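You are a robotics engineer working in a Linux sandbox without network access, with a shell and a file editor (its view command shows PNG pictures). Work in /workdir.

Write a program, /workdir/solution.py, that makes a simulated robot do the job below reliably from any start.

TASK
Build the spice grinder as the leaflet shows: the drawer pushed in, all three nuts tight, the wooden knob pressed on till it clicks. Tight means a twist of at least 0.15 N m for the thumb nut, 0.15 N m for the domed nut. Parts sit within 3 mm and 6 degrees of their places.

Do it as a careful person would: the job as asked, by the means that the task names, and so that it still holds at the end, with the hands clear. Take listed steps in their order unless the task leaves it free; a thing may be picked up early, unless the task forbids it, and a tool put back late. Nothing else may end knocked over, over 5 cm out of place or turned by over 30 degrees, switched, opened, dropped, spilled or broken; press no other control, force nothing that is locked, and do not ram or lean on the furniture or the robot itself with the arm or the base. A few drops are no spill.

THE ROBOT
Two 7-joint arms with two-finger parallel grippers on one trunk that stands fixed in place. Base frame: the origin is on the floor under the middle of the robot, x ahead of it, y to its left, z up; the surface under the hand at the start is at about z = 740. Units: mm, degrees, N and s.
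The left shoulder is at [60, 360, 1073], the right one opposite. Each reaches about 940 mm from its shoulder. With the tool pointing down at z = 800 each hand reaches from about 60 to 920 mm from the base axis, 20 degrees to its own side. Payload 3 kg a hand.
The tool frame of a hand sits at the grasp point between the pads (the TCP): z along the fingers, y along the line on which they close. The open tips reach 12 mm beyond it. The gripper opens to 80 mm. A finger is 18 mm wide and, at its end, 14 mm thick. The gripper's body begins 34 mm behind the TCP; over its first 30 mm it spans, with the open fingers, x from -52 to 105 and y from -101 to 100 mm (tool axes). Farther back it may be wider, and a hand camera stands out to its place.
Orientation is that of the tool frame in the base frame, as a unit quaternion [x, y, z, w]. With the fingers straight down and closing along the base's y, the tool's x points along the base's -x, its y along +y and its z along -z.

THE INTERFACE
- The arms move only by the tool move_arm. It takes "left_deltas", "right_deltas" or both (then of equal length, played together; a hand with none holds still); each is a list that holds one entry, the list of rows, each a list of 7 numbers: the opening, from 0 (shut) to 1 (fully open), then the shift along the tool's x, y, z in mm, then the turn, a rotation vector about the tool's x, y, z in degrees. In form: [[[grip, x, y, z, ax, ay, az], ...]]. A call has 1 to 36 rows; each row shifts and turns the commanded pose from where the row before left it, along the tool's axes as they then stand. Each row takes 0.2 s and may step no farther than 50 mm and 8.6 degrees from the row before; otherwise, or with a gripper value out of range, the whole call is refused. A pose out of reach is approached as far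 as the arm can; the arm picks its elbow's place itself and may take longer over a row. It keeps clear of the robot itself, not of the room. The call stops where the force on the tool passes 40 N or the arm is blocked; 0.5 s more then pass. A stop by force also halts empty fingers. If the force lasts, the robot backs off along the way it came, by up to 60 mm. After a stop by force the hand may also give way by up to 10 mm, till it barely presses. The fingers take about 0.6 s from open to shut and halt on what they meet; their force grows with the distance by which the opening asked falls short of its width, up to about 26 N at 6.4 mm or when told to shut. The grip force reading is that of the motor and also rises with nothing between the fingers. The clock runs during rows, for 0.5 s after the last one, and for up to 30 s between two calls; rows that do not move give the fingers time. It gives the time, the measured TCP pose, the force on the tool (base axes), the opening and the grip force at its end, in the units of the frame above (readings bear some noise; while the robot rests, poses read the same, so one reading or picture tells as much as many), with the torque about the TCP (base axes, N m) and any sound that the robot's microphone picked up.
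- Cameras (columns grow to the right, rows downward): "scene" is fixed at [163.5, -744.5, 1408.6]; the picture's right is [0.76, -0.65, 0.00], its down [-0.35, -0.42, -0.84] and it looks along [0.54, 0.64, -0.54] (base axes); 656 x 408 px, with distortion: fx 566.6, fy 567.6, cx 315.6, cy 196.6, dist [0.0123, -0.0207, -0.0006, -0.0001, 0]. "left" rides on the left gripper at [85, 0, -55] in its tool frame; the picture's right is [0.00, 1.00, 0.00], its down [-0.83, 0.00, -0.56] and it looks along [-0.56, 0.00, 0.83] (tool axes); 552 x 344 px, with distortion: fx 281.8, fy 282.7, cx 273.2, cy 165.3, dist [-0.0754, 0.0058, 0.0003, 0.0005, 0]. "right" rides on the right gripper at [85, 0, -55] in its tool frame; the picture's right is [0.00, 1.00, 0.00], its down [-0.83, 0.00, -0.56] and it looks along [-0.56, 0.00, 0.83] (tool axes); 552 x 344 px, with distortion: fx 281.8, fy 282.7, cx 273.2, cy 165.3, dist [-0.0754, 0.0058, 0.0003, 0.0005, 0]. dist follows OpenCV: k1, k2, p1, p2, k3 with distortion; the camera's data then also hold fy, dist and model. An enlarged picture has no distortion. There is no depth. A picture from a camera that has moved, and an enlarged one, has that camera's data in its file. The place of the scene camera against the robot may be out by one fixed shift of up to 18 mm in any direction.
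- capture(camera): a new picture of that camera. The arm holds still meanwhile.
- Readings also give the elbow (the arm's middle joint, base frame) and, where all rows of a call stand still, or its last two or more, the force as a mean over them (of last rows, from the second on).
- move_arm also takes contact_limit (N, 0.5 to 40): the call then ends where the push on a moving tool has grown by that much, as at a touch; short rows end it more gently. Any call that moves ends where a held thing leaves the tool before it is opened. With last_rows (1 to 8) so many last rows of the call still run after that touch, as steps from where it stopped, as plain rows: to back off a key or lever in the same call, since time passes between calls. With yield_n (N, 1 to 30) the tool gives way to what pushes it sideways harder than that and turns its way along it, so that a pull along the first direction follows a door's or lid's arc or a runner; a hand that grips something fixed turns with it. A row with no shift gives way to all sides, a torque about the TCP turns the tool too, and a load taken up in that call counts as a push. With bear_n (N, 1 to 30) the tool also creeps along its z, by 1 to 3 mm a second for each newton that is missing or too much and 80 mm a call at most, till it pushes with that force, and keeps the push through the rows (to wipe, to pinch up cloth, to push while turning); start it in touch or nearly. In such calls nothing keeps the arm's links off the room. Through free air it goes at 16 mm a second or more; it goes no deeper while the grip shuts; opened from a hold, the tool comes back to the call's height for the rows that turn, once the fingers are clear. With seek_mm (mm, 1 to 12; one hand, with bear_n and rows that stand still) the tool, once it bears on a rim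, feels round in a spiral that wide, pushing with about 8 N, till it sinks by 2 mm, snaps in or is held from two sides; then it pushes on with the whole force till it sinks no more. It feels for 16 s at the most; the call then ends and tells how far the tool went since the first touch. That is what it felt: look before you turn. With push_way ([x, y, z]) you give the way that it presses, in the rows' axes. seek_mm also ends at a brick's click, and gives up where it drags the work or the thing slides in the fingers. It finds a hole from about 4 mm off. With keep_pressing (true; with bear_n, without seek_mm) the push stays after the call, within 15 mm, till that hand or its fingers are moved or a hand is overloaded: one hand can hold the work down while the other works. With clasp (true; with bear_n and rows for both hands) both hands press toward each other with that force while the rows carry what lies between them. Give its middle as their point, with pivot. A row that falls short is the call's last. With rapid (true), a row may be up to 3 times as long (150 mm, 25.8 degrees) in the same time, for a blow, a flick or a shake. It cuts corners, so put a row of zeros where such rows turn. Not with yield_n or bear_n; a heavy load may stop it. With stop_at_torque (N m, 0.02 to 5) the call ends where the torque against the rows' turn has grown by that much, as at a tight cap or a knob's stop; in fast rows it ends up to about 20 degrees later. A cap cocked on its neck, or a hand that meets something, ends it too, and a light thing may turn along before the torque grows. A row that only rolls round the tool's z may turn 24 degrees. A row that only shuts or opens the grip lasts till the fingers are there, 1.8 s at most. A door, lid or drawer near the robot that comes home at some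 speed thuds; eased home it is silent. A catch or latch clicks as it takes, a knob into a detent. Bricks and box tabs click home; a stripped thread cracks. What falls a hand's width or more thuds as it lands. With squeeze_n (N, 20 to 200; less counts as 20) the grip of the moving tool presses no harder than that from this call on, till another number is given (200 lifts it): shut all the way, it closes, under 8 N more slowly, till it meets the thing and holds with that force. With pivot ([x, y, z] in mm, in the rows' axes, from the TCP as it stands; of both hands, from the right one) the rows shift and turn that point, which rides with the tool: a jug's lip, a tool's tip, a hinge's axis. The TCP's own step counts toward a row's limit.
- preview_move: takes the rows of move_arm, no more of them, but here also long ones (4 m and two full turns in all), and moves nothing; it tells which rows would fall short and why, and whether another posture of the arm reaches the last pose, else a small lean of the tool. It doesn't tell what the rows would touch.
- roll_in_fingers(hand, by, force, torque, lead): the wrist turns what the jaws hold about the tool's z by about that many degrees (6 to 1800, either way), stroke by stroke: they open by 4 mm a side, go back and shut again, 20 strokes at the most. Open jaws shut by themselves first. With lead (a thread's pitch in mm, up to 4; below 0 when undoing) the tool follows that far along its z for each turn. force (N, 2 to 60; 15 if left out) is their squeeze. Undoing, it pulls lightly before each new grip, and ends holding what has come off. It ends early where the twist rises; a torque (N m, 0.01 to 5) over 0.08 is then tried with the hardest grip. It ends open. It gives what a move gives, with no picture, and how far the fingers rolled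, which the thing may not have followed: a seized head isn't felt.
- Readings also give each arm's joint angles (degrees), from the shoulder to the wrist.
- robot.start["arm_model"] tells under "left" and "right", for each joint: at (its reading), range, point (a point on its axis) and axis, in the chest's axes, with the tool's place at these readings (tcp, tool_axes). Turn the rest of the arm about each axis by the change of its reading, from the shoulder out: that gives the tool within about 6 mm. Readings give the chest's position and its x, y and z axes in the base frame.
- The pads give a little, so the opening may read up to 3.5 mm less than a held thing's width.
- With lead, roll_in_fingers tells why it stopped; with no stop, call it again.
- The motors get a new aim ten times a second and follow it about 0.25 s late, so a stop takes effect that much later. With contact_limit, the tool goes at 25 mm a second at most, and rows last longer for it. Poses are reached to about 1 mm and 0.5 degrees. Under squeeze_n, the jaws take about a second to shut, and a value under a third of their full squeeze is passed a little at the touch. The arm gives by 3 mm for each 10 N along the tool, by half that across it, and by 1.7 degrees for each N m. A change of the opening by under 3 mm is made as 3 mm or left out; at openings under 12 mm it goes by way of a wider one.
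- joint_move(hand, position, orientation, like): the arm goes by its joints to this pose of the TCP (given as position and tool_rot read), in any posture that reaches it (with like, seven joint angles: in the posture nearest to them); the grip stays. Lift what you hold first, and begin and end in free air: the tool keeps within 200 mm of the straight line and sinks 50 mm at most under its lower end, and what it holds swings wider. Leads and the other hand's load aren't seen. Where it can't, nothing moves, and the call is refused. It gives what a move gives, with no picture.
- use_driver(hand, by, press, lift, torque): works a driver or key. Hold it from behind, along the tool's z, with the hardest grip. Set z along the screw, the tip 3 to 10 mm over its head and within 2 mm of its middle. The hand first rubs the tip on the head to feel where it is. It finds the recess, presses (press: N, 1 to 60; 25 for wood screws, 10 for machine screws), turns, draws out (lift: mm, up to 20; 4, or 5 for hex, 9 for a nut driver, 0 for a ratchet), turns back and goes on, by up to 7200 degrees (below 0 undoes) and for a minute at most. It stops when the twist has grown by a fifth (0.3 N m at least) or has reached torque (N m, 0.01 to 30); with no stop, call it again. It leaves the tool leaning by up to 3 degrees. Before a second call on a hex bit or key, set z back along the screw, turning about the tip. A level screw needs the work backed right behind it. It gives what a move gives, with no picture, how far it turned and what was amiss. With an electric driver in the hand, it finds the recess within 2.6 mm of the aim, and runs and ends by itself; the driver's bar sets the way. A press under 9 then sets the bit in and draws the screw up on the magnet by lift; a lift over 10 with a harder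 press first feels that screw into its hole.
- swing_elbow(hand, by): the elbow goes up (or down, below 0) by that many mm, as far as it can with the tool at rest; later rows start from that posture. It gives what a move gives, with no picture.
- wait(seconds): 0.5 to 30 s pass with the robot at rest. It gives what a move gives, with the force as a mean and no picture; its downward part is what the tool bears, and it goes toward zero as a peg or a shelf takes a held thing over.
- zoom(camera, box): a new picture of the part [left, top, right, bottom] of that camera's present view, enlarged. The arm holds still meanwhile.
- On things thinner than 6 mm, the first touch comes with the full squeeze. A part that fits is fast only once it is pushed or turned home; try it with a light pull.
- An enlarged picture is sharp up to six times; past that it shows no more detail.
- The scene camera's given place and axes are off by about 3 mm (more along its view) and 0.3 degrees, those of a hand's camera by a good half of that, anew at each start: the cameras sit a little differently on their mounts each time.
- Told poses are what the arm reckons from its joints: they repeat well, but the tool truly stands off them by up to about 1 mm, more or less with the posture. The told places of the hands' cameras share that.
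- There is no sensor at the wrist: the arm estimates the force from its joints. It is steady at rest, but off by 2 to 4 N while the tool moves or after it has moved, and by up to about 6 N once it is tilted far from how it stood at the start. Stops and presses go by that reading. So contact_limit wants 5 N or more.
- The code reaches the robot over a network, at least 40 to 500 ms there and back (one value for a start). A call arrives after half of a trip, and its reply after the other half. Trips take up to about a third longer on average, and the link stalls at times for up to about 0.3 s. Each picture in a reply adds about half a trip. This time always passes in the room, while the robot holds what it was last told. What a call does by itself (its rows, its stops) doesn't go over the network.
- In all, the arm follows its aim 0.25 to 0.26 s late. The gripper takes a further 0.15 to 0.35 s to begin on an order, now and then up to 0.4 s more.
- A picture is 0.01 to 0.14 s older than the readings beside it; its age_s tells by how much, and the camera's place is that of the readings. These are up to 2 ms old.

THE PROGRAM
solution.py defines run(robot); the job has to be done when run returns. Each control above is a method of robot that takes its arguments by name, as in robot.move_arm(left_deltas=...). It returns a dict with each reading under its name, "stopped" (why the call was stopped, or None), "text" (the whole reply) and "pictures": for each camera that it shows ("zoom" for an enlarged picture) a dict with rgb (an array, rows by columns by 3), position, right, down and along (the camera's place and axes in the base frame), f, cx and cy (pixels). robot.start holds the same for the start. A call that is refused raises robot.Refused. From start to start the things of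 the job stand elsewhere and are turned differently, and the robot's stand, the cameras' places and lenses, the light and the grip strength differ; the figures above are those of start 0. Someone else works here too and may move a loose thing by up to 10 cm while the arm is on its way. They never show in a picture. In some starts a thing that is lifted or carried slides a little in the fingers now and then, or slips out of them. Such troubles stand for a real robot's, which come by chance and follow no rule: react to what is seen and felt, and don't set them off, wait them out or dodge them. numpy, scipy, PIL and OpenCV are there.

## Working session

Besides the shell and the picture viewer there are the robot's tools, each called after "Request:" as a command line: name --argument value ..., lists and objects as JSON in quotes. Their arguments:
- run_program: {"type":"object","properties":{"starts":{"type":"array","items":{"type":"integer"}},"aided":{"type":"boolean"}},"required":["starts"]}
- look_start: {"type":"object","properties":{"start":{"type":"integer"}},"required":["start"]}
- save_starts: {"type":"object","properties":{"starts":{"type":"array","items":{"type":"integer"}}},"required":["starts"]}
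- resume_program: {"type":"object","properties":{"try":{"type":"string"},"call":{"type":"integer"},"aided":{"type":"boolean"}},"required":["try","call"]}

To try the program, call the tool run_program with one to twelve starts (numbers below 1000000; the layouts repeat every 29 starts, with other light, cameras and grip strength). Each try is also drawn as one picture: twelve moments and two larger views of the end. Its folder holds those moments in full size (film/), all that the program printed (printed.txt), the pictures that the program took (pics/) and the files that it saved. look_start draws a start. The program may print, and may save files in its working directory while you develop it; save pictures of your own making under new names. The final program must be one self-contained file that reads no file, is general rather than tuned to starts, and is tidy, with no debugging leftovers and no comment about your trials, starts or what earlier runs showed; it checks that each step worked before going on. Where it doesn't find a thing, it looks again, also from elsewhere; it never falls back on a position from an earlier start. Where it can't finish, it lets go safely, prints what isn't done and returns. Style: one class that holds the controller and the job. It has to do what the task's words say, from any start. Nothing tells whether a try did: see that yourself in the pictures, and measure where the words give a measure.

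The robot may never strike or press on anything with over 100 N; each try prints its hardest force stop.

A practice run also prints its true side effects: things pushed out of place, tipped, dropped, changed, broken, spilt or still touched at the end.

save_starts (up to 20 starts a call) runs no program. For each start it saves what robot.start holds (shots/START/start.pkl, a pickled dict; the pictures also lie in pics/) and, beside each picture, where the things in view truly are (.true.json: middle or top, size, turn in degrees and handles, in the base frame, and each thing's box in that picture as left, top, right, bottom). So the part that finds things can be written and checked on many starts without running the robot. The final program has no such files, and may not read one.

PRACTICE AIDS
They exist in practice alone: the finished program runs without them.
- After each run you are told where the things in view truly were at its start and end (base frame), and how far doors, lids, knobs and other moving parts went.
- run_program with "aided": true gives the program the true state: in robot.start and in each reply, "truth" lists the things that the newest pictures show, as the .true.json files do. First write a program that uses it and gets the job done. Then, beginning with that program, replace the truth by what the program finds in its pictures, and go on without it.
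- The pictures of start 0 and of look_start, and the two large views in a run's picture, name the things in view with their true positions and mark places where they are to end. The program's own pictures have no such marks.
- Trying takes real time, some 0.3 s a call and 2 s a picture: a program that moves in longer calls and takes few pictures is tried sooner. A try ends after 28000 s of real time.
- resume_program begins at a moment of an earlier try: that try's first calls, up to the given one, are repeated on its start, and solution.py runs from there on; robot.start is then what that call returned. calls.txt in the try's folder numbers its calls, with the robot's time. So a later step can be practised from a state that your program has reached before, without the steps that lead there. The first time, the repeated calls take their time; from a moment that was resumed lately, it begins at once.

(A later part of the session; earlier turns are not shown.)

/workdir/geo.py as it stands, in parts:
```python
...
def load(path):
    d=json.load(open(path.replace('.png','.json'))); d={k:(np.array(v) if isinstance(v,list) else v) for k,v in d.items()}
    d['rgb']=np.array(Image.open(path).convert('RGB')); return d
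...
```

View /workdir/m1.png

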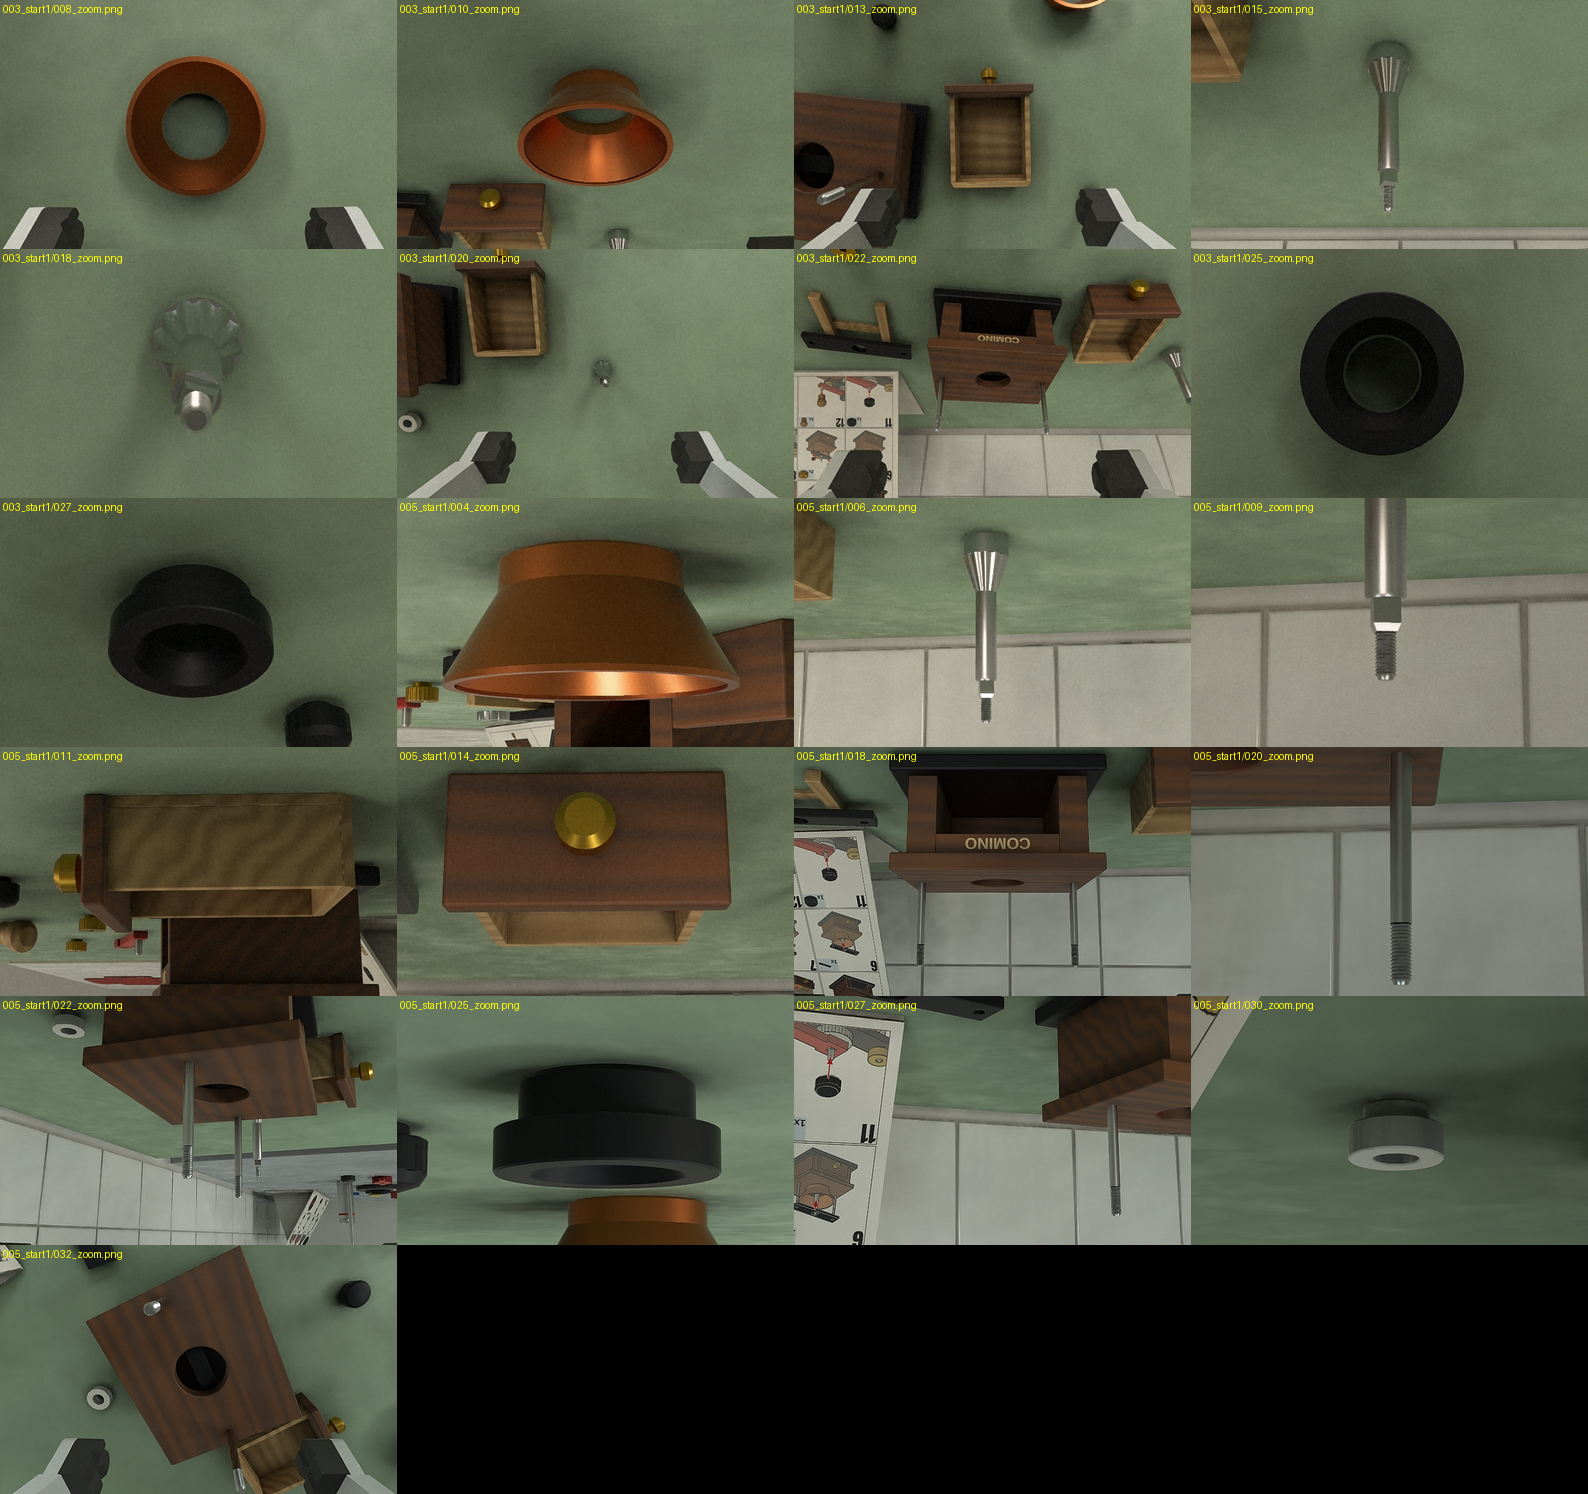

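```bash
mkdir -p /workdir/src; cd /workdir; cat > src/10_geometry.py <<'EOF'
"""Build the spice grinder of the leaflet with two arms and their hand cameras.

Every part is a few blocks and turned shapes. The same models serve to find a
part by its colours, to measure its pose by its edges, and to keep the hands
clear of it. Poses are 4 x 4 matrices; lengths are in mm, angles in degrees.
"""

import itertools

import cv2
import numpy as np
from numpy.linalg import inv, norm
from scipy.spatial.transform import Rotation

TABLE_Z = 740.0
UP = np.array([0.0, 0.0, 1.0])
HANDS = ("left", "right")


# ---------------------------------------------------------------- poses

def shift(x=0.0, y=0.0, z=0.0):
    pose = np.eye(4)
    pose[:3, 3] = x, y, z
    return pose


def turn(x=0.0, y=0.0, z=0.0):
    """The pose turned by a rotation vector."""
    pose = np.eye(4)
    pose[:3, :3] = Rotation.from_rotvec([x, y, z], degrees=True).as_matrix()
    return pose


def carry(pose, points):
    return np.asarray(points, float) @ pose[:3, :3].T + pose[:3, 3]


def rotation_of(pose):
    return Rotation.from_matrix(pose[:3, :3]).as_rotvec(degrees=True)


def yaw_of(pose):
    return np.degrees(np.arctan2(pose[1, 0] - pose[0, 1], pose[0, 0] + pose[1, 1]))


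def tilt_of(pose):
    return np.degrees(np.arccos(np.clip(pose[2, 2], -1, 1)))


def wrap(angle):
    return (angle + 180.0) % 360.0 - 180.0


def on_table(x, y, yaw=0.0):
    return shift(x, y, TABLE_Z) @ turn(z=yaw)


def raised(pose, height):
    return shift(z=height) @ pose


DOWN = turn(y=180)


# ---------------------------------------------------------------- solids

def block(colour, x, y, z, holes=(), frame=np.eye(4)):
    """A box; each extent is a (low, high) pair or a half width."""
    low, high = np.array([(-e, e) if np.isscalar(e) else e for e in (x, y, z)], float).T
    return dict(colour=colour, frame=frame, low=low, high=high, profile=None, holes=holes)


def turned(colour, profile, holes=(), frame=np.eye(4)):
    """A body of revolution about z, from (radius, height) pairs."""
    profile = np.array(profile, float)
    radius = profile[:, 0].max()
    solid = block(colour, radius, radius, (profile[0, 1], profile[-1, 1]), holes, frame)
    return dict(solid, profile=profile)


def bore(radius, low, high, x=0.0):
    return turned(None, [(radius, low), (radius, high)], frame=shift(x))


def inside(solid, points, depth):
    """Which points, given in the solid's own frame, lie deeper than depth in it."""
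    within = np.all((points > solid["low"] + depth) & (points < solid["high"] - depth), axis=-1)
    if solid["profile"] is not None:
        radius, height = solid["profile"].T
        limit = np.interp(points[..., 2], height, radius) - depth
        within &= np.hypot(points[..., 0], points[..., 1]) < limit
    for hole in solid["holes"]:
        within &= ~inside(hole, carry(inv(hole["frame"]), points), -depth)
    return within


def placed(solids, pose):
    return [dict(solid, frame=pose @ solid["frame"]) for solid in solids]


def hidden(points, eye, solids):
    """Which points cannot be seen from the eye."""
    blocked = np.zeros(len(points), bool)
    for solid in solids:
        back = inv(solid["frame"])
        start = carry(back, points)
        ray = carry(back, eye) - start + 1e-9
        first, second = (solid["low"] - start) / ray, (solid["high"] - start) / ray
        enter = np.maximum(np.minimum(first, second).max(axis=1), 0)
        leave = np.minimum(np.maximum(first, second).min(axis=1), 1)
        hit = np.flatnonzero((leave > enter) & ~blocked)
        along = enter[hit, None] + (leave - enter)[hit, None] * np.linspace(0.01, 0.99, 36)
        samples = start[hit, None] + along[..., None] * ray[hit, None]
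        blocked[hit] = inside(solid, samples, 0.15).any(axis=1)
    return blocked


def line_points(start, end, spacing):
    count = max(1, round(norm(end - start) / spacing))
    points = start + np.outer((np.arange(count) + 0.5) / count, end - start)
    return points, np.tile((end - start) / norm(end - start), (count, 1))


def circle_points(radius, height, spacing):
    angle = np.linspace(0, 2 * np.pi, max(8, round(2 * np.pi * radius / spacing)), endpoint=False)
    cos, sin = np.cos(angle), np.sin(angle)
    return np.c_[radius * cos, radius * sin, height + 0 * cos], np.c_[-sin, cos, 0 * cos]


def solid_edges(solid, eye, spacing):
    """Lines that may show from the eye, as (points, tangents, is a sharp corner)."""
    lines = []
    if solid["profile"] is None:
        corners = np.array(list(itertools.product(*zip(solid["low"], solid["high"]))))
        for a, b in itertools.combinations(corners, 2):
            if np.count_nonzero(a != b) == 1:
                lines.append((*line_points(a, b, spacing), True))
    else:
        profile = solid["profile"]
        steps = np.diff(profile, axis=0)
        slopes = np.degrees(np.r_[0, np.arctan2(steps[:, 1], steps[:, 0]), np.pi])
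        for (radius, height), bend in zip(profile, np.abs(np.diff(slopes))):
            lines.append((*circle_points(radius, height, spacing), bend > 40))
        ex, ey, ez = carry(inv(solid["frame"]), eye)
        for (r, z), (dr, dz) in zip(profile, steps):
            cosine = (r + dr / dz * (ez - z)) / np.hypot(ex, ey) if dz else 2.0
            for side in (-1, 1) if abs(cosine) < 1 else ():
                angle = np.arctan2(ey, ex) + side * np.arccos(cosine)
                out = np.array([np.cos(angle), np.sin(angle), 0.0])
                ends = r * out + z * UP, (r + dr) * out + (z + dz) * UP
                lines.append((*line_points(*ends, spacing), True))
    frame = solid["frame"]
    lines = [(carry(frame, p), t @ frame[:3, :3].T, sharp) for p, t, sharp in lines]
    for hole in placed(solid["holes"], frame):
        lines += solid_edges(hole, eye, spacing)
    return lines


def surface_points(solid, spacing):
    """Points all over a solid, in the frame that it is placed in."""
    if solid["profile"] is None:
        axes = [np.linspace(a, b, int((b - a) / spacing) + 2)
                for a, b in zip(solid["low"], solid["high"])]
        points = np.stack(np.meshgrid(*axes), axis=-1).reshape(-1, 3)
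        points = points[np.any((points == solid["low"]) | (points == solid["high"]), axis=1)]
    else:
        outline = np.vstack([[0, solid["low"][2]], solid["profile"], [0, solid["high"][2]]])
        rings = [np.linspace(a, b, int(norm(b - a) / spacing) + 1, endpoint=False)
                 for a, b in zip(outline, outline[1:])]
        points = np.vstack([circle_points(r, z, spacing)[0] for r, z in np.vstack(rings)])
    points = points[inside(solid, points, -0.05)]
    holes = [surface_points(hole, spacing) for hole in solid["holes"]]
    points = np.vstack([points] + [p[inside(solid, p, -0.05)] for p in holes])
    return carry(solid["frame"], points)


def distance_to(solid, points):
    """Distance of points, in the solid's own frame, to the box or cylinder round it."""
    gap = np.maximum(solid["low"] - points, points - solid["high"])
    if solid["profile"] is not None:
        radial = np.hypot(points[..., 0], points[..., 1]) - solid["high"][0]
        gap = np.stack([radial, gap[..., 2]], axis=-1)
    return norm(np.maximum(gap, 0), axis=-1) + np.minimum(gap.max(axis=-1), 0)

EOF
cat > src/20_parts.py <<'EOF'

# ---------------------------------------------------------------- the parts

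POST = [(3, 82), (3, 131), (2.85, 131), (2.85, 146), (2.0, 147)]
THUMB_NUT = [turned("brass", [(11.9, 0), (11.9, 14)], [bore(3.4, 0, 14)])]

SOLIDS = {
    "case": [
        block("black", 74, 66, (2, 14)),
        block("dark wood", 62, 56, (14, 72), [block(None, 42.3, (-56, 46), (14, 56.5))]),
        block("dark wood", 72, 62, (72, 82), [bore(21.3, 72, 82)]),
        turned("steel", POST, frame=shift(60)),
        turned("steel", POST, frame=shift(-60)),
    ],
    "drawer": [
        block("pale wood", 41.5, (-36, 62), (0, 39), [block(None, 36.5, (-36, 57), (4, 39))]),
        block("dark wood", 45, (-44, -36), (0, 45)),
        turned("brass", [(3, 44), (3, 54), (9, 54), (9, 60), (6, 63)],
               frame=shift(z=22) @ turn(x=90)),
    ],
    "ring": [
        turned("black", [(20.3, 0), (20.3, 11), (26, 11), (26, 22)],
               [turned(None, [(13, 0), (13, 11), (17.7, 22)])]),
    ],
    "shaft": [
        turned("steel", [(12.5, 0), (12.5, 11.5), (5.7, 31.5), (5.7, 80), (4.6, 80), (4.6, 88),
                         (2.85, 89), (2.85, 102), (2.0, 103)]),
    ],
    "hopper": [
        turned("copper", [(31, 0), (31, 11), (48, 42)],
               [turned(None, [(27, 0), (27, 11), (44.5, 42)])]),
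    ],
    "bridge": [
        block("black", 70, 14, (0, 8), [bore(9.5, 0, 8), bore(3.5, 0, 8, 60), bore(3.5, 0, 8, -60)]),
    ],
    "first thumb nut": THUMB_NUT,
    "second thumb nut": THUMB_NUT,
    "bushing": [turned("white", [(9, 0), (9, 6), (13, 6), (13, 15)], [bore(6.2, 0, 15)])],
    "collar": [turned("grey", [(19.9, 0), (19.9, 9)], [bore(6.2, 0, 9)])],
    "crank": [
        block("red", (-55, -33), 11, (0, 10), [block(None, (-48.25, -39.75), 4.25, (0, 10))]),
        block("red", (-33, 55), 7.5, (0, 8)),
        turned("steel", [(4.2, 8), (4.2, 24), (3.2, 25)], frame=shift(46)),
    ],
    "domed nut": [turned("black", [(12.9, 0), (12.9, 14), (11, 17), (6, 19)])],
    "knob": [turned("pale wood", [(10.5, 0), (10.5, 15), (14, 22), (15, 29), (9, 37)])],
    "rest": [
        block("pale wood", (31, 42), 52, (0, 10)),
        block("pale wood", (-42, -31), 52, (0, 10)),
        block("pale wood", 31, 7, (0, 4)),
    ],
}


def finger_solids(gap):
    fingers = []
    for frame in (shift(y=gap / 2), turn(z=180) @ shift(y=gap / 2)):
        fingers += [block(None, 9, (0, 14), (-9, 12), frame=frame),
                    block(None, 10, (0, 20), (-18, -9), frame=frame),
                    block(None, 11, (0, 27), (-34, -18), frame=frame)]
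    return fingers


PALM = [
    block(None, 19, 101, (-55, -34)),
    block(None, 30, 101, (-103, -55)),
    block(None, (-52, -26), 20, (-83, -47)),
    block(None, (70, 110), 15, (-88, -49)),
    block(None, (30, 72), 10, (-105, -62)),
    block(None, 22, (0, 95), (-150, -103)),
    turned(None, [(50, -270), (50, -103)]),
]

EOF
cat > src/30_edges.py <<'EOF'

# ---------------------------------------------------------------- measuring by edges

def project(view, points):
    """Pixels of points in a view, and whether each lies in the picture."""
    x, y, depth = np.moveaxis(carry(inv(view["camera"]), points), -1, 0)
    x, y = x / np.maximum(depth, 1.0), y / np.maximum(depth, 1.0)
    k1, k2, p1, p2, k3 = view["dist"]
    square = np.minimum(x * x + y * y, 2.0)
    gain = 1 + square * (k1 + square * (k2 + square * k3))
    u = view["cx"] + view["fx"] * (x * gain + 2 * p1 * x * y + p2 * (square + 2 * x * x))
    v = view["cy"] + view["fy"] * (y * gain + 2 * p2 * x * y + p1 * (square + 2 * y * y))
    height, width = view["rgb"].shape[:2]
    shown = (depth > 1) & (u > 2) & (u < width - 3) & (v > 2) & (v < height - 3)
    return np.stack([u, v], axis=-1), shown


def sample(image, pixels):
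    return cv2.remap(image, pixels.astype(np.float32), None, cv2.INTER_LINEAR,
                     borderMode=cv2.BORDER_REPLICATE)


def visible_edges(solids, view, others):
    """Points, tangents and weights of the edges of placed solids that a view shows."""
    eye = view["camera"][:3, 3]
    size = max(np.max(solid["high"] - solid["low"]) for solid in solids)
    lines = [line for solid in solids for line in solid_edges(solid, eye, 0.6 + size / 50)]
    points, tangents = (np.vstack([line[k] for line in lines]) for k in (0, 1))
    sharp = np.concatenate([np.full(len(line[0]), line[2]) for line in lines])
    beyond = points + 0.8 * (points - eye) / norm(points - eye, axis=1)[:, None]
    crease = np.any([inside(s, carry(inv(s["frame"]), beyond), 0.02) for s in solids], axis=0)
    keep = project(view, points)[1] & (sharp | ~crease)
    keep[keep] = ~hidden(points[keep], eye, solids + others + view["hands"])
    return points[keep], tangents[keep], np.where(crease, 0.4, 1.0)[keep]


def edge_evidence(view, points, tangents, reach):
    """Contrast across each model edge, at offsets of up to reach mm to both sides.

    Returns the offsets, the contrast there, and each edge's sideways direction.
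    """
    pixels = project(view, points)[0]
    along = project(view, points + 0.1 * tangents)[0] - pixels
    along /= norm(along, axis=1)[:, None] + 1e-9
    across = along[:, ::-1] * (1, -1)
    moves = np.stack([project(view, points + 0.1 * axis)[0] - pixels for axis in np.eye(3)], 1)
    sideways = np.einsum("nij,nj->ni", moves, across) / 0.1
    scale = norm(sideways, axis=1)
    blur = max(0.7, np.median(scale) * reach / 14)
    image = cv2.GaussianBlur(view["rgb"].astype(np.float32), (0, 0), blur)
    offsets = np.linspace(-reach, reach, 41)
    line = pixels[:, None] + across[:, None] * (scale[:, None] * offsets)[..., None]
    sides = [sum(sample(image, line + (side * across + k * along)[:, None] * blur)
                 for k in (-2, 0, 2)) / 3 for side in (-1, 1)]
    contrast = norm(sides[1] - sides[0], axis=-1) / (norm(sides[0] + sides[1], axis=-1) + 120)
    return offsets, contrast, sideways / scale[:, None]


def contrast_peaks(offsets, contrast):
    """Place and strength (0 to 1) of every local peak; strength 0 elsewhere."""
    before, peak, after = contrast[:, :-2], contrast[:, 1:-1], contrast[:, 2:]
    is_peak = (peak > before) & (peak >= after)
    nudge = 0.5 * (before - after) / np.minimum(before - 2 * peak + after, -1e-9)
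    place = offsets[1:-1] + np.clip(nudge, -1, 1) * (offsets[1] - offsets[0])
    return place, is_peak * peak ** 2 / (peak ** 2 + 0.022 ** 2)


def solve_edges(place, strength, weight, jacobian, spread, drift, width, search):
    """The small move that lays the most model edges on peaks, within a prior spread."""
    step = np.zeros(6)
    if search:
        grid = np.arange(-24, 25) * width / 4
        score = (strength[:, None] * np.exp(-0.5 * ((grid[:, None] - place[:, None]) / width) ** 2))
        score = score.max(axis=2) * weight[:, None]
        draws = np.random.default_rng(0).normal(size=(600, 6)) * spread
        for shrink in (1.0, 0.4, 0.15):
            trials = np.vstack([step, step + draws * shrink])
            cells = np.clip(np.rint(jacobian @ trials.T * 4 / width) + 24, 0, 48).astype(int)
            total = np.take_along_axis(score, cells, axis=1).sum(axis=0) / weight.sum()
            step = trials[np.argmax(total - 0.004 * (((trials + drift) / spread) ** 2).sum(axis=1))]
    for _ in range(8):
        error = place - (jacobian @ step)[:, None]
        belief = strength * np.exp(-0.5 * (error / width) ** 2)
        belief *= (weight / (belief.sum(axis=1) + 0.25))[:, None] * 30 / weight.sum() / width ** 2
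        normal = jacobian.T @ (belief.sum(axis=1)[:, None] * jacobian) + np.diag(spread ** -2.0)
        pull = jacobian.T @ (belief * error).sum(axis=1) - (step + drift) / spread ** 2
        step = step + np.linalg.solve(normal, pull)
    error = place - (jacobian @ step)[:, None]
    return step, (strength * np.exp(-0.5 * (error / width) ** 2)).max(axis=1)


def fit_pose(solids, pose, views, others, spread, reach, axes=np.eye(4)):
    """Refine a pose by the edges in the views; returns it with the share of edges found.

    spread holds the likely shifts and turns along the given axes, and reach is how
    far an edge may be from where the pose puts it.
    """
    spread, axes, drift = np.array(spread, float), axes[:3, :3], np.zeros(6)
    middle = np.mean([carry(s["frame"], (s["low"] + s["high"]) / 2) for s in solids], axis=0)
    distance = min(norm(view["camera"][:3, 3] - pose[:3, 3]) / view["fx"] for view in views)
    finest = max(1.2, 3.6 * distance)
    for stage, span in enumerate(np.geomspace(max(reach, finest), finest, 3)):
        centre, found = carry(pose, middle), []
        for view in views:
            points, tangents, weight = visible_edges(placed(solids, pose), view, others)
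            if len(points):
                offsets, contrast, sideways = edge_evidence(view, points, tangents, span)
                levers = np.radians(np.cross(points - centre, sideways))
                found.append((*contrast_peaks(offsets, contrast), weight,
                              np.hstack([sideways @ axes, levers @ axes])))
        if sum(len(entry[0]) for entry in found) < 25:
            return pose, 0.0
        place, strength, weight, jacobian = (np.concatenate(column) for column in zip(*found))
        step, support = solve_edges(place, strength, weight, jacobian, spread, drift,
                                    span / 6, search=stage == 0)
        drift += step
        pose = shift(*(centre + axes @ step[:3])) @ turn(*(axes @ step[3:])) @ shift(*-centre) @ pose
    return pose, float(np.average(support, weights=weight ** 3))

EOF
cat > build.py <<'EOF'
import glob,sys
def text(dev=False):
    s='\n'.join(open(f).read().rstrip('\n')+'\n' for f in sorted(glob.glob('/workdir/src/*.py')))
    return s
if __name__=='__main__':
    s=text()
    open('/workdir/core.py','w').write(s)
    extra=''.join('\n\n'+open(f).read() for f in sys.argv[1:] if f!='core')
    if sys.argv[1:]!=['core']: open('/workdir/solution.py','w').write(s+extra)
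EOF
cat > dv.py <<'EOF'
import json,glob,os,sys,time,pickle
sys.path.insert(0,'/workdir')
import build
open('/workdir/core.py','w').write(build.text())
from core import *
from PIL import Image
np.set_printoptions(precision=2,suppress=True,linewidth=160)
def loadview(path,gap=80):
    d=json.load(open(path[:-4]+'.json'))
    cam=np.eye(4); M=np.array([d['right'],d['down'],d['along']]).T; u,_,vt=np.linalg.svd(M); cam[:3,:3]=u@vt; cam[:3,3]=d['position']
    v=dict(rgb=np.array(Image.open(path).convert('RGB')),camera=cam,fx=d['f'],fy=d.get('fy',d['f']),cx=d['cx'],cy=d['cy'],dist=d.get('dist',[0]*5),path=path)
    v['tool']=cam@inv(MOUNT); v['hands']=placed(finger_solids(gap),v['tool'])
    return v
MOUNT=np.eye(4); MOUNT[:3,:3]=np.array([[0,1,0],[-0.827,0,-0.5623],[-0.5623,0,0.827]]).T; MOUNT[:3,3]=85,0,-55
NAMES={'spice grinder case':'case','grinder drawer':'drawer','grinding ring':'ring','cone shaft':'shaft','copper hopper':'hopper','iron bridge':'bridge','white bushing':'bushing','notched collar':'collar','red crank':'crank','domed nut':'domed nut','wooden knob':'knob','grinder parts rest':'rest','leaflet':'leaflet'}
def truepose(t):
    tl=t['tilt']; c=t['centre']
    if t['name']=='red crank' and tl: R=turn(z=t['yaw'])@turn(y=tl)
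    elif t['name']=='wooden knob' and tl>45: R=turn(z=t['yaw']-180)@turn(y=tl)
    else: R=turn(z=t['yaw'])
    P=shift(*c)@R@shift(z=-t['size'][2]/2)
    if tl==0 and t['foot_top_z'][0] in (740,750): P[2,3]=t['foot_top_z'][0]
    return P
def truth(start):
    f=glob.glob(f'/workdir/runs/01[23]_start{start}/truth.json')[0]; T=json.load(open(f)); out={}
    for n,l in T.items():
        if n=='thumb nut':
            for k,t in zip(('first','second'),l): out[k+' thumb nut']=truepose(t)
        else: out[NAMES[n]]=truepose(l[0])
    return out
def survey(start):
    d=glob.glob(f'/workdir/runs/01[23]_start{start}')[0]
    return [loadview(f) for f in sorted(glob.glob(d+'/pics/*.png')) if '/000_' not in f]
def draw(view,solids,others=(),scale=2,img=None,col=(255,0,255)):
    if img is None: img=cv2.resize(view['rgb'],None,fx=scale,fy=scale,interpolation=cv2.INTER_CUBIC)
    p,t,w=visible_edges(solids,view,list(others))
    for (u,v),k in zip(project(view,p)[0],w):
        cv2.circle(img,(int(round(((u+.5)*scale-.5)*4)),int(round(((v+.5)*scale-.5)*4))),4,col if k==1 else (0,255,255),-1,shift=2)
    return img
def sheet(imgs,out='/workdir/m1.png',cols=3):
    h=max(i.shape[0] for i in imgs); w=max(i.shape[1] for i in imgs); rows=(len(imgs)+cols-1)//cols
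    M=np.zeros((h*rows,w*cols,3),np.uint8)
    for k,i in enumerate(imgs): M[k//cols*h:k//cols*h+i.shape[0],k%cols*w:k%cols*w+i.shape[1]]=i
    Image.fromarray(M).save(out)
def show(P): return f"{P[:3,3].round(2)} yaw {yaw_of(P):.2f} tilt {tilt_of(P):.2f}"
EOF
cat > t1.py <<'EOF'
from dv import *
T=truth(1)
Z={'hopper':['003/008','003/010','005/004'],'drawer':['003/013','005/011','005/014'],'shaft':['003/015','003/018','005/006'],'case':['003/022','005/018','005/022','005/032'],'ring':['003/025','003/027','005/025'],'bridge':['004/025'],'rest':['004/025'],'collar':['004/027'],'crank':['004/030','004/032'],'knob':['004/035','004/037'],'second thumb nut':['004/040'],'domed nut':['004/042'],'bushing':['004/045','005/030']}
if __name__=='__main__':
  imgs=[]
  for n in sys.argv[1:]:
    for z in Z[n]:
        v=loadview(f'runs/{z[:3]}_start1/pics/{z[4:]}_zoom.png')
        oth=[s for k in T if k!=n and k in SOLIDS for s in placed(SOLIDS[k],T[k])]
        t=time.time()
        P,q=fit_pose(SOLIDS[n],T[n],[v],oth,(2,2,2,.5,.5,2) if n!='knob' else (2,2,2,5,5,5),5)
        print(n,z,(P[:3,3]-T[n][:3,3]).round(2),rotation_of(P@inv(T[n])).round(2),round(q,2),round(time.time()-t,2))
        imgs.append(draw(v,placed(SOLIDS[n],P),oth,scale=1))
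  sheet(imgs)
EOF
python t1.py hopper drawer shaft case ring
```

```text
hopper 003/008 [-0.34 -1.28  0.71] [-0.04  0.07  0.  ] 0.74 0.05
hopper 003/010 [ 0.34 -0.91 -0.82] [-0.06 -0.29  0.  ] 0.68 0.05
hopper 005/004 [-1.69  0.12  0.12] [-0.04  0.13  0.  ] 0.65 0.03
drawer 003/013 [-0.02 -2.07 -0.63] [-0.02  0.06  0.07] 0.72 0.07
drawer 005/011 [-1.91 -0.97 -1.33] [0.33 0.33 0.02] 0.57 0.05
drawer 005/014 [ 1.43 -1.81 -1.81] [-0.13  0.6  -0.02] 0.63 0.05
shaft 003/015 [-2.6  -0.72 -0.14] [ 0.01  0.13 -0.  ] 0.58 0.02
shaft 003/018 [-0.03 -1.44  0.79] [-0.11 -0.61  0.01] 0.34 0.02
shaft 005/006 [-0.26 -1.3  -1.14] [-0.05  0.01  0.  ] 0.51 0.02
case 003/022 [ 0.65 -1.51 -1.45] [-0.12 -0.26  0.22] 0.7 0.08
case 005/018 [ 0.45  3.2  -0.35] [-0.02 -0.32  0.25] 0.64 0.07
case 005/022 [-0.59  0.95  0.06] [ 0.31 -0.29  0.22] 0.68 0.06
case 005/032 [-1.13  1.14  0.78] [0.22 0.04 0.21] 0.78 0.06
ring 003/025 [-1.19 -1.36  0.53] [-0.03  0.07 -0.  ] 0.79 0.03
ring 003/027 [ 1.01 -1.27 -1.21] [-0.04  0.26  0.  ] 0.5 0.04
ring 005/025 [-1.25  2.23  0.31] [-0.22  0.04 -0.  ] 0.58 0.03
```

View /workdir/m1.png

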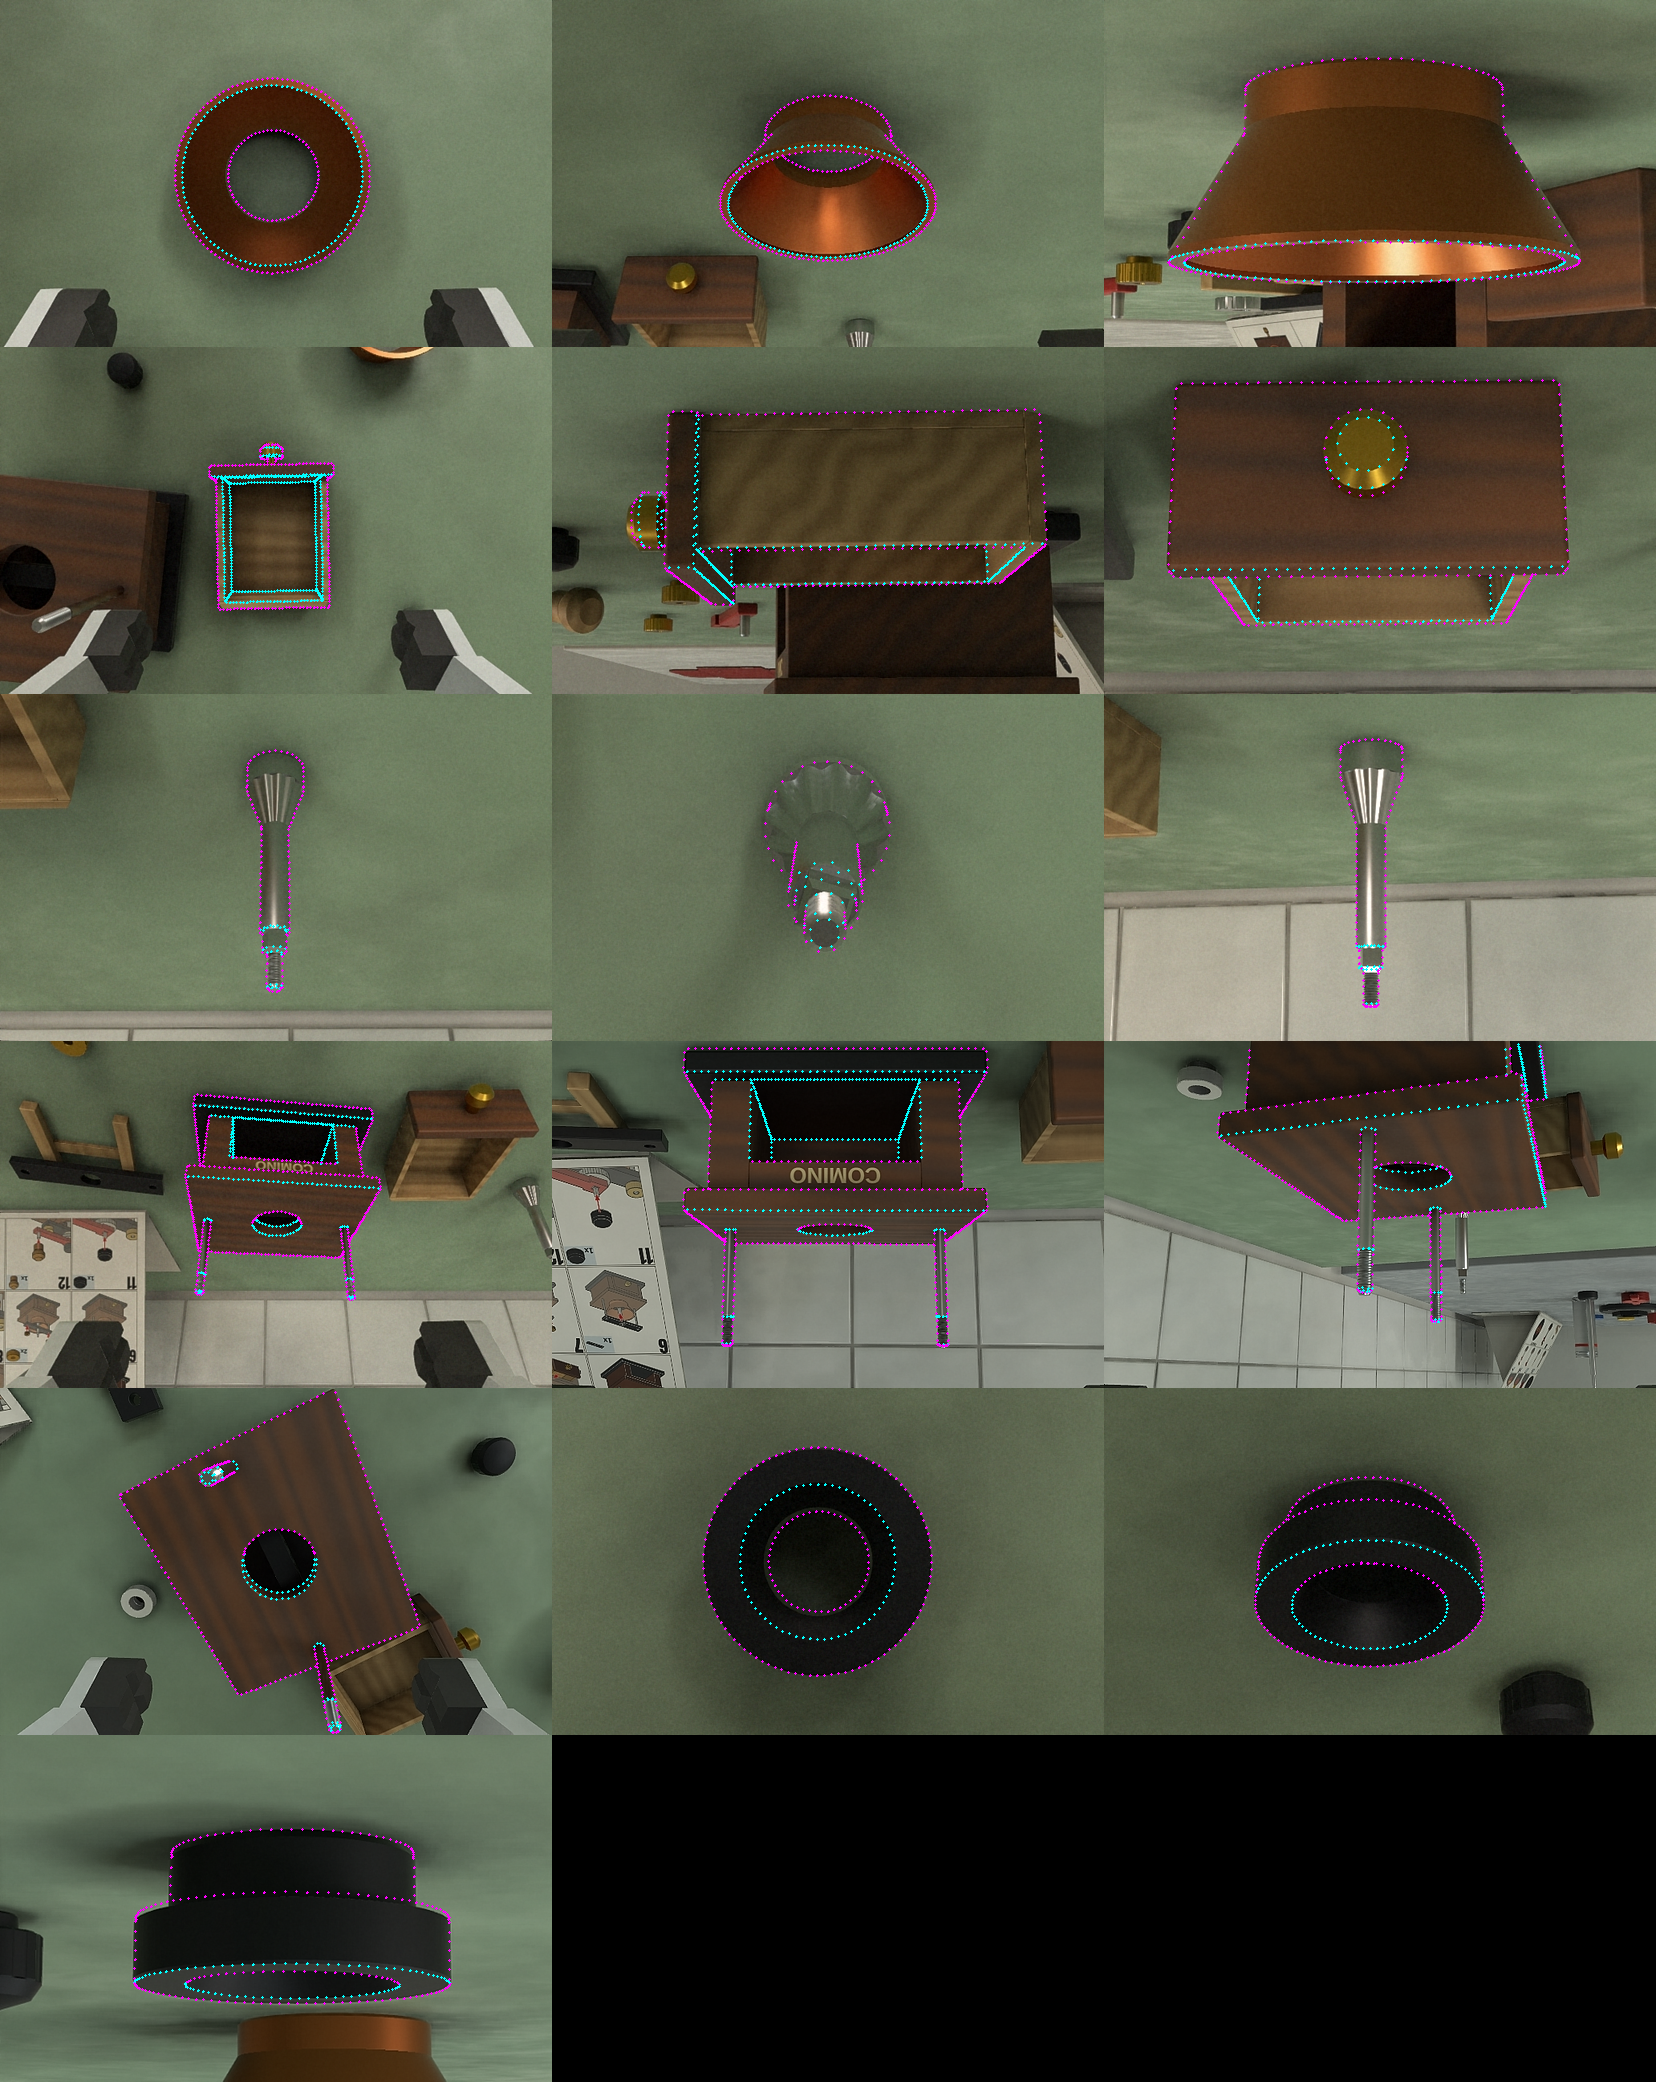

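```bash
cd /workdir; cat > t2.py <<'EOF'
from dv import *
# finger silhouettes: median over the survey pictures, per start and hand
ims=[]
for s in range(20):
    V=survey(s)
    d=pickle.load(open(f'shots/{s}/start.pkl','rb'))
    for h in HANDS:
        tool=np.eye(4); tool[:3,3]=d[h+'_position']; tool[:3,:3]=Rotation.from_quat(d[h+'_tool_rot']).as_matrix()
        v=loadview(f'shots/{s}/pics/000_{h}.png'); M=inv(tool)@v['camera']
        if s<6: print(s,h,M[:3,3],rotation_of(inv(MOUNT)@M),v['fx'],v['fy'],v['cx'],v['cy'],v['dist'],v['rgb'].shape)
out=[]
for s,k in ((0,2),(1,0),(5,2),(7,1)):
    v=survey(s)[k]; im=draw(dict(v,hands=[]),v['hands'],scale=6)
    out+= [im[225*6:344*6,60*6:190*6],im[225*6:344*6,360*6:490*6]]
sheet([cv2.resize(o,None,fx=.6,fy=.6,interpolation=cv2.INTER_AREA) for o in out],cols=4)
EOF
python t2.py
```

```text
0 left [ 85.7    0.37 -54.4 ] [-0.01  0.03  0.02] 281.8 282.7 273.2 165.3 [-0.0754, 0.0058, 0.0003, 0.0005, 0] (344, 552, 3)
0 right [ 85.21   0.06 -55.33] [-0.11  0.1  -0.03] 281.8 282.7 273.2 165.3 [-0.0754, 0.0058, 0.0003, 0.0005, 0] (344, 552, 3)
1 left [ 85.21   0.3  -54.43] [-0.01 -0.05 -0.01] 281.8 282.7 273.2 165.3 [-0.0754, 0.0058, 0.0003, 0.0005, 0] (344, 552, 3)
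1 right [ 84.89   0.27 -55.77] [ 0.09 -0.08  0.01] 281.8 282.7 273.2 165.3 [-0.0754, 0.0058, 0.0003, 0.0005, 0] (344, 552, 3)
2 left [ 84.6   0.7 -54.7] [0.02 0.05 0.05] 281.8 282.7 273.2 165.3 [-0.0754, 0.0058, 0.0003, 0.0005, 0] (344, 552, 3)
2 right [ 84.7   0.3 -55.6] [0.01 0.03 0.05] 281.8 282.7 273.2 165.3 [-0.0754, 0.0058, 0.0003, 0.0005, 0] (344, 552, 3)
3 left [ 85.99  -0.26 -54.57] [ 0.02 -0.02 -0.02] 281.8 282.7 273.2 165.3 [-0.0754, 0.0058, 0.0003, 0.0005, 0] (344, 552, 3)
3 right [ 85.39   0.4  -55.77] [ 0.07 -0.03 -0.06] 281.8 282.7 273.2 165.3 [-0.0754, 0.0058, 0.0003, 0.0005, 0] (344, 552, 3)
4 left [ 85.2   0.7 -54.7] [-0.06  0.08  0.01] 281.8 282.7 273.2 165.3 [-0.0754, 0.0058, 0.0003, 0.0005, 0] (344, 552, 3)
4 right [ 85.1   0.  -55.5] [-0.08  0.1   0.02] 281.8 282.7 273.2 165.3 [-0.0754, 0.0058, 0.0003, 0.0005, 0] (344, 552, 3)
5 left [ 84.49   0.77 -54.47] [-0.08 -0.03  0.07] 281.8 282.7 273.2 165.3 [-0.0754, 0.0058, 0.0003, 0.0005, 0] (344, 552, 3)
5 right [ 84.61   0.23 -55.73] [-0.13  0.01  0.14] 281.8 282.7 273.2 165.3 [-0.0754, 0.0058, 0.0003, 0.0005, 0] (344, 552, 3)
```

View /workdir/m1.png

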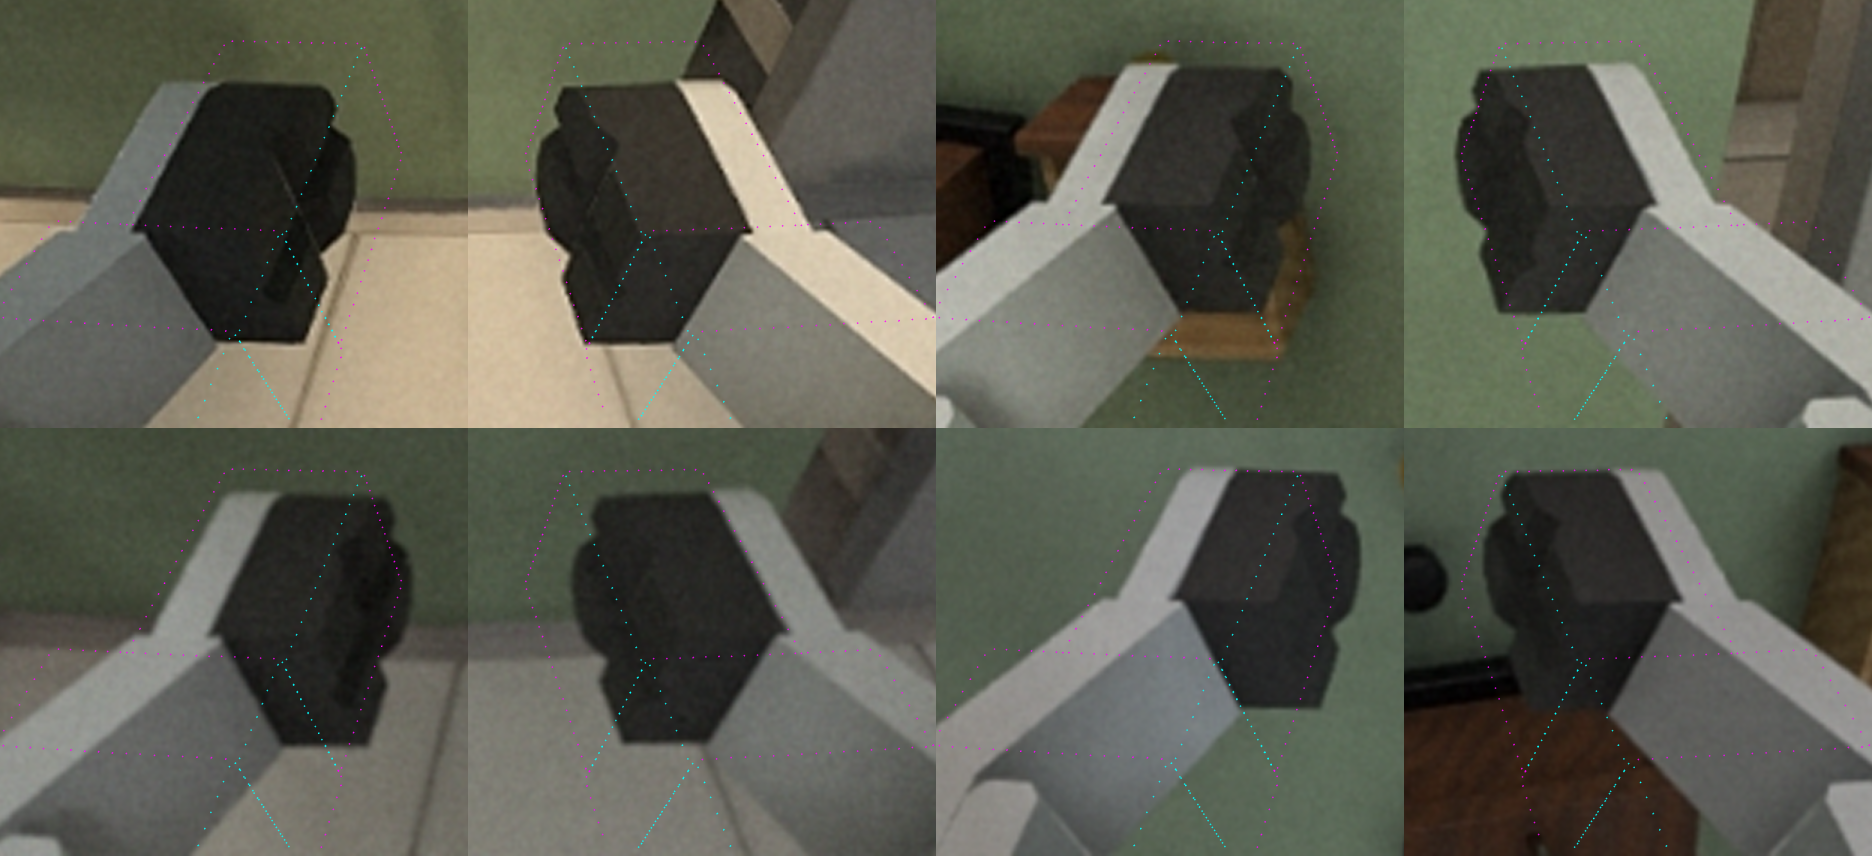

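```bash
cd /workdir; cat > t2.py <<'EOF'
from dv import *
def model(p):
    x0,b,c,d,z0,z1=p; out=[]
    for f in (shift(y=40),np.diag([1.,-1,1,1])@shift(y=40)):
        out+=[block(None,(x0,9),(b,c),(z0,z1),frame=f),block(None,(x0,9),(c,d),(z0,z1),frame=f)]
    return out
cams=[]
for s in range(20):
    V=survey(s)
    for h in (0,1): cams.append([dict(v,camera=MOUNT,hands=[]) for v in V[h::2]])
p=np.array([-9,0.5,10,14,-9,9.5])
def run(p,P0,reach,sub=slice(None)):
    return [fit_pose(model(p),P,c[sub],[],(3,3,3,.01,.01,.01),reach) for c,P in zip(cams,P0)]
R=run(p,[np.eye(4)]*40,8); print(np.array([[*P[:3,3],q] for P,q in R]))
out=[]
for k in (0,2,10,15):
    v=cams[k][1]; im=draw(v,placed(model(p),R[k][0]),scale=6)
    out+= [im[225*6:344*6,60*6:190*6],im[225*6:344*6,360*6:490*6]]
sheet([cv2.resize(o,None,fx=.6,fy=.6,interpolation=cv2.INTER_AREA) for o in out],cols=4)
EOF
python t2.py | paste - - - -
```

```text
[[ 1.91 -1.79 -0.56  0.17]	 [ 0.78  0.87  3.98  0.27]	 [ 0.59 -1.5   2.63  0.28]	 [-0.26  1.2   3.62  0.2 ]
 [ 0.09 -0.09  3.66  0.31]	 [ 0.66 -1.25  2.9   0.23]	 [ 3.4   0.64  2.12  0.3 ]	 [-0.72 -2.56  3.89  0.28]
 [-0.73 -2.81  3.56  0.21]	 [ 0.72 -2.82  3.47  0.33]	 [ 1.19  3.12  2.03  0.17]	 [ 0.36 -1.48  1.23  0.15]
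 [ 1.06  0.85  3.39  0.32]	 [ 0.92  0.64  2.4   0.28]	 [ 0.06  0.22  2.63  0.32]	 [-1.27  2.46  3.62  0.21]
 [-1.67 -0.73  1.81  0.31]	 [-3.63 -0.92  4.3   0.19]	 [ 0.63 -1.64  2.72  0.27]	 [-1.12  0.17  4.04  0.23]
 [-0.32  1.02  2.71  0.29]	 [ 0.7   0.47  5.    0.31]	 [-0.19  1.2   4.84  0.29]	 [-1.08  0.17  3.75  0.32]
 [-0.04  0.21  4.04  0.31]	 [ 1.9   0.73  2.95  0.22]	 [ 1.34  0.2   0.16  0.18]	 [ 0.13  0.05  3.56  0.25]
 [-0.33  0.3   2.62  0.31]	 [ 0.07  0.87  2.33  0.26]	 [-1.66 -0.13  2.61  0.29]	 [ 0.85  0.27  2.99  0.22]
 [ 1.25 -0.13  3.52  0.21]	 [-0.88  1.77  3.79  0.29]	 [ 0.67  0.42  3.72  0.32]	 [-2.6   0.33  4.89  0.25]
 [-0.54 -0.11  3.25  0.29]	 [-2.11  0.65  3.94  0.22]	 [ 1.53  1.8   1.84  0.2 ]	 [ 0.36  0.89  4.32  0.31]]
```

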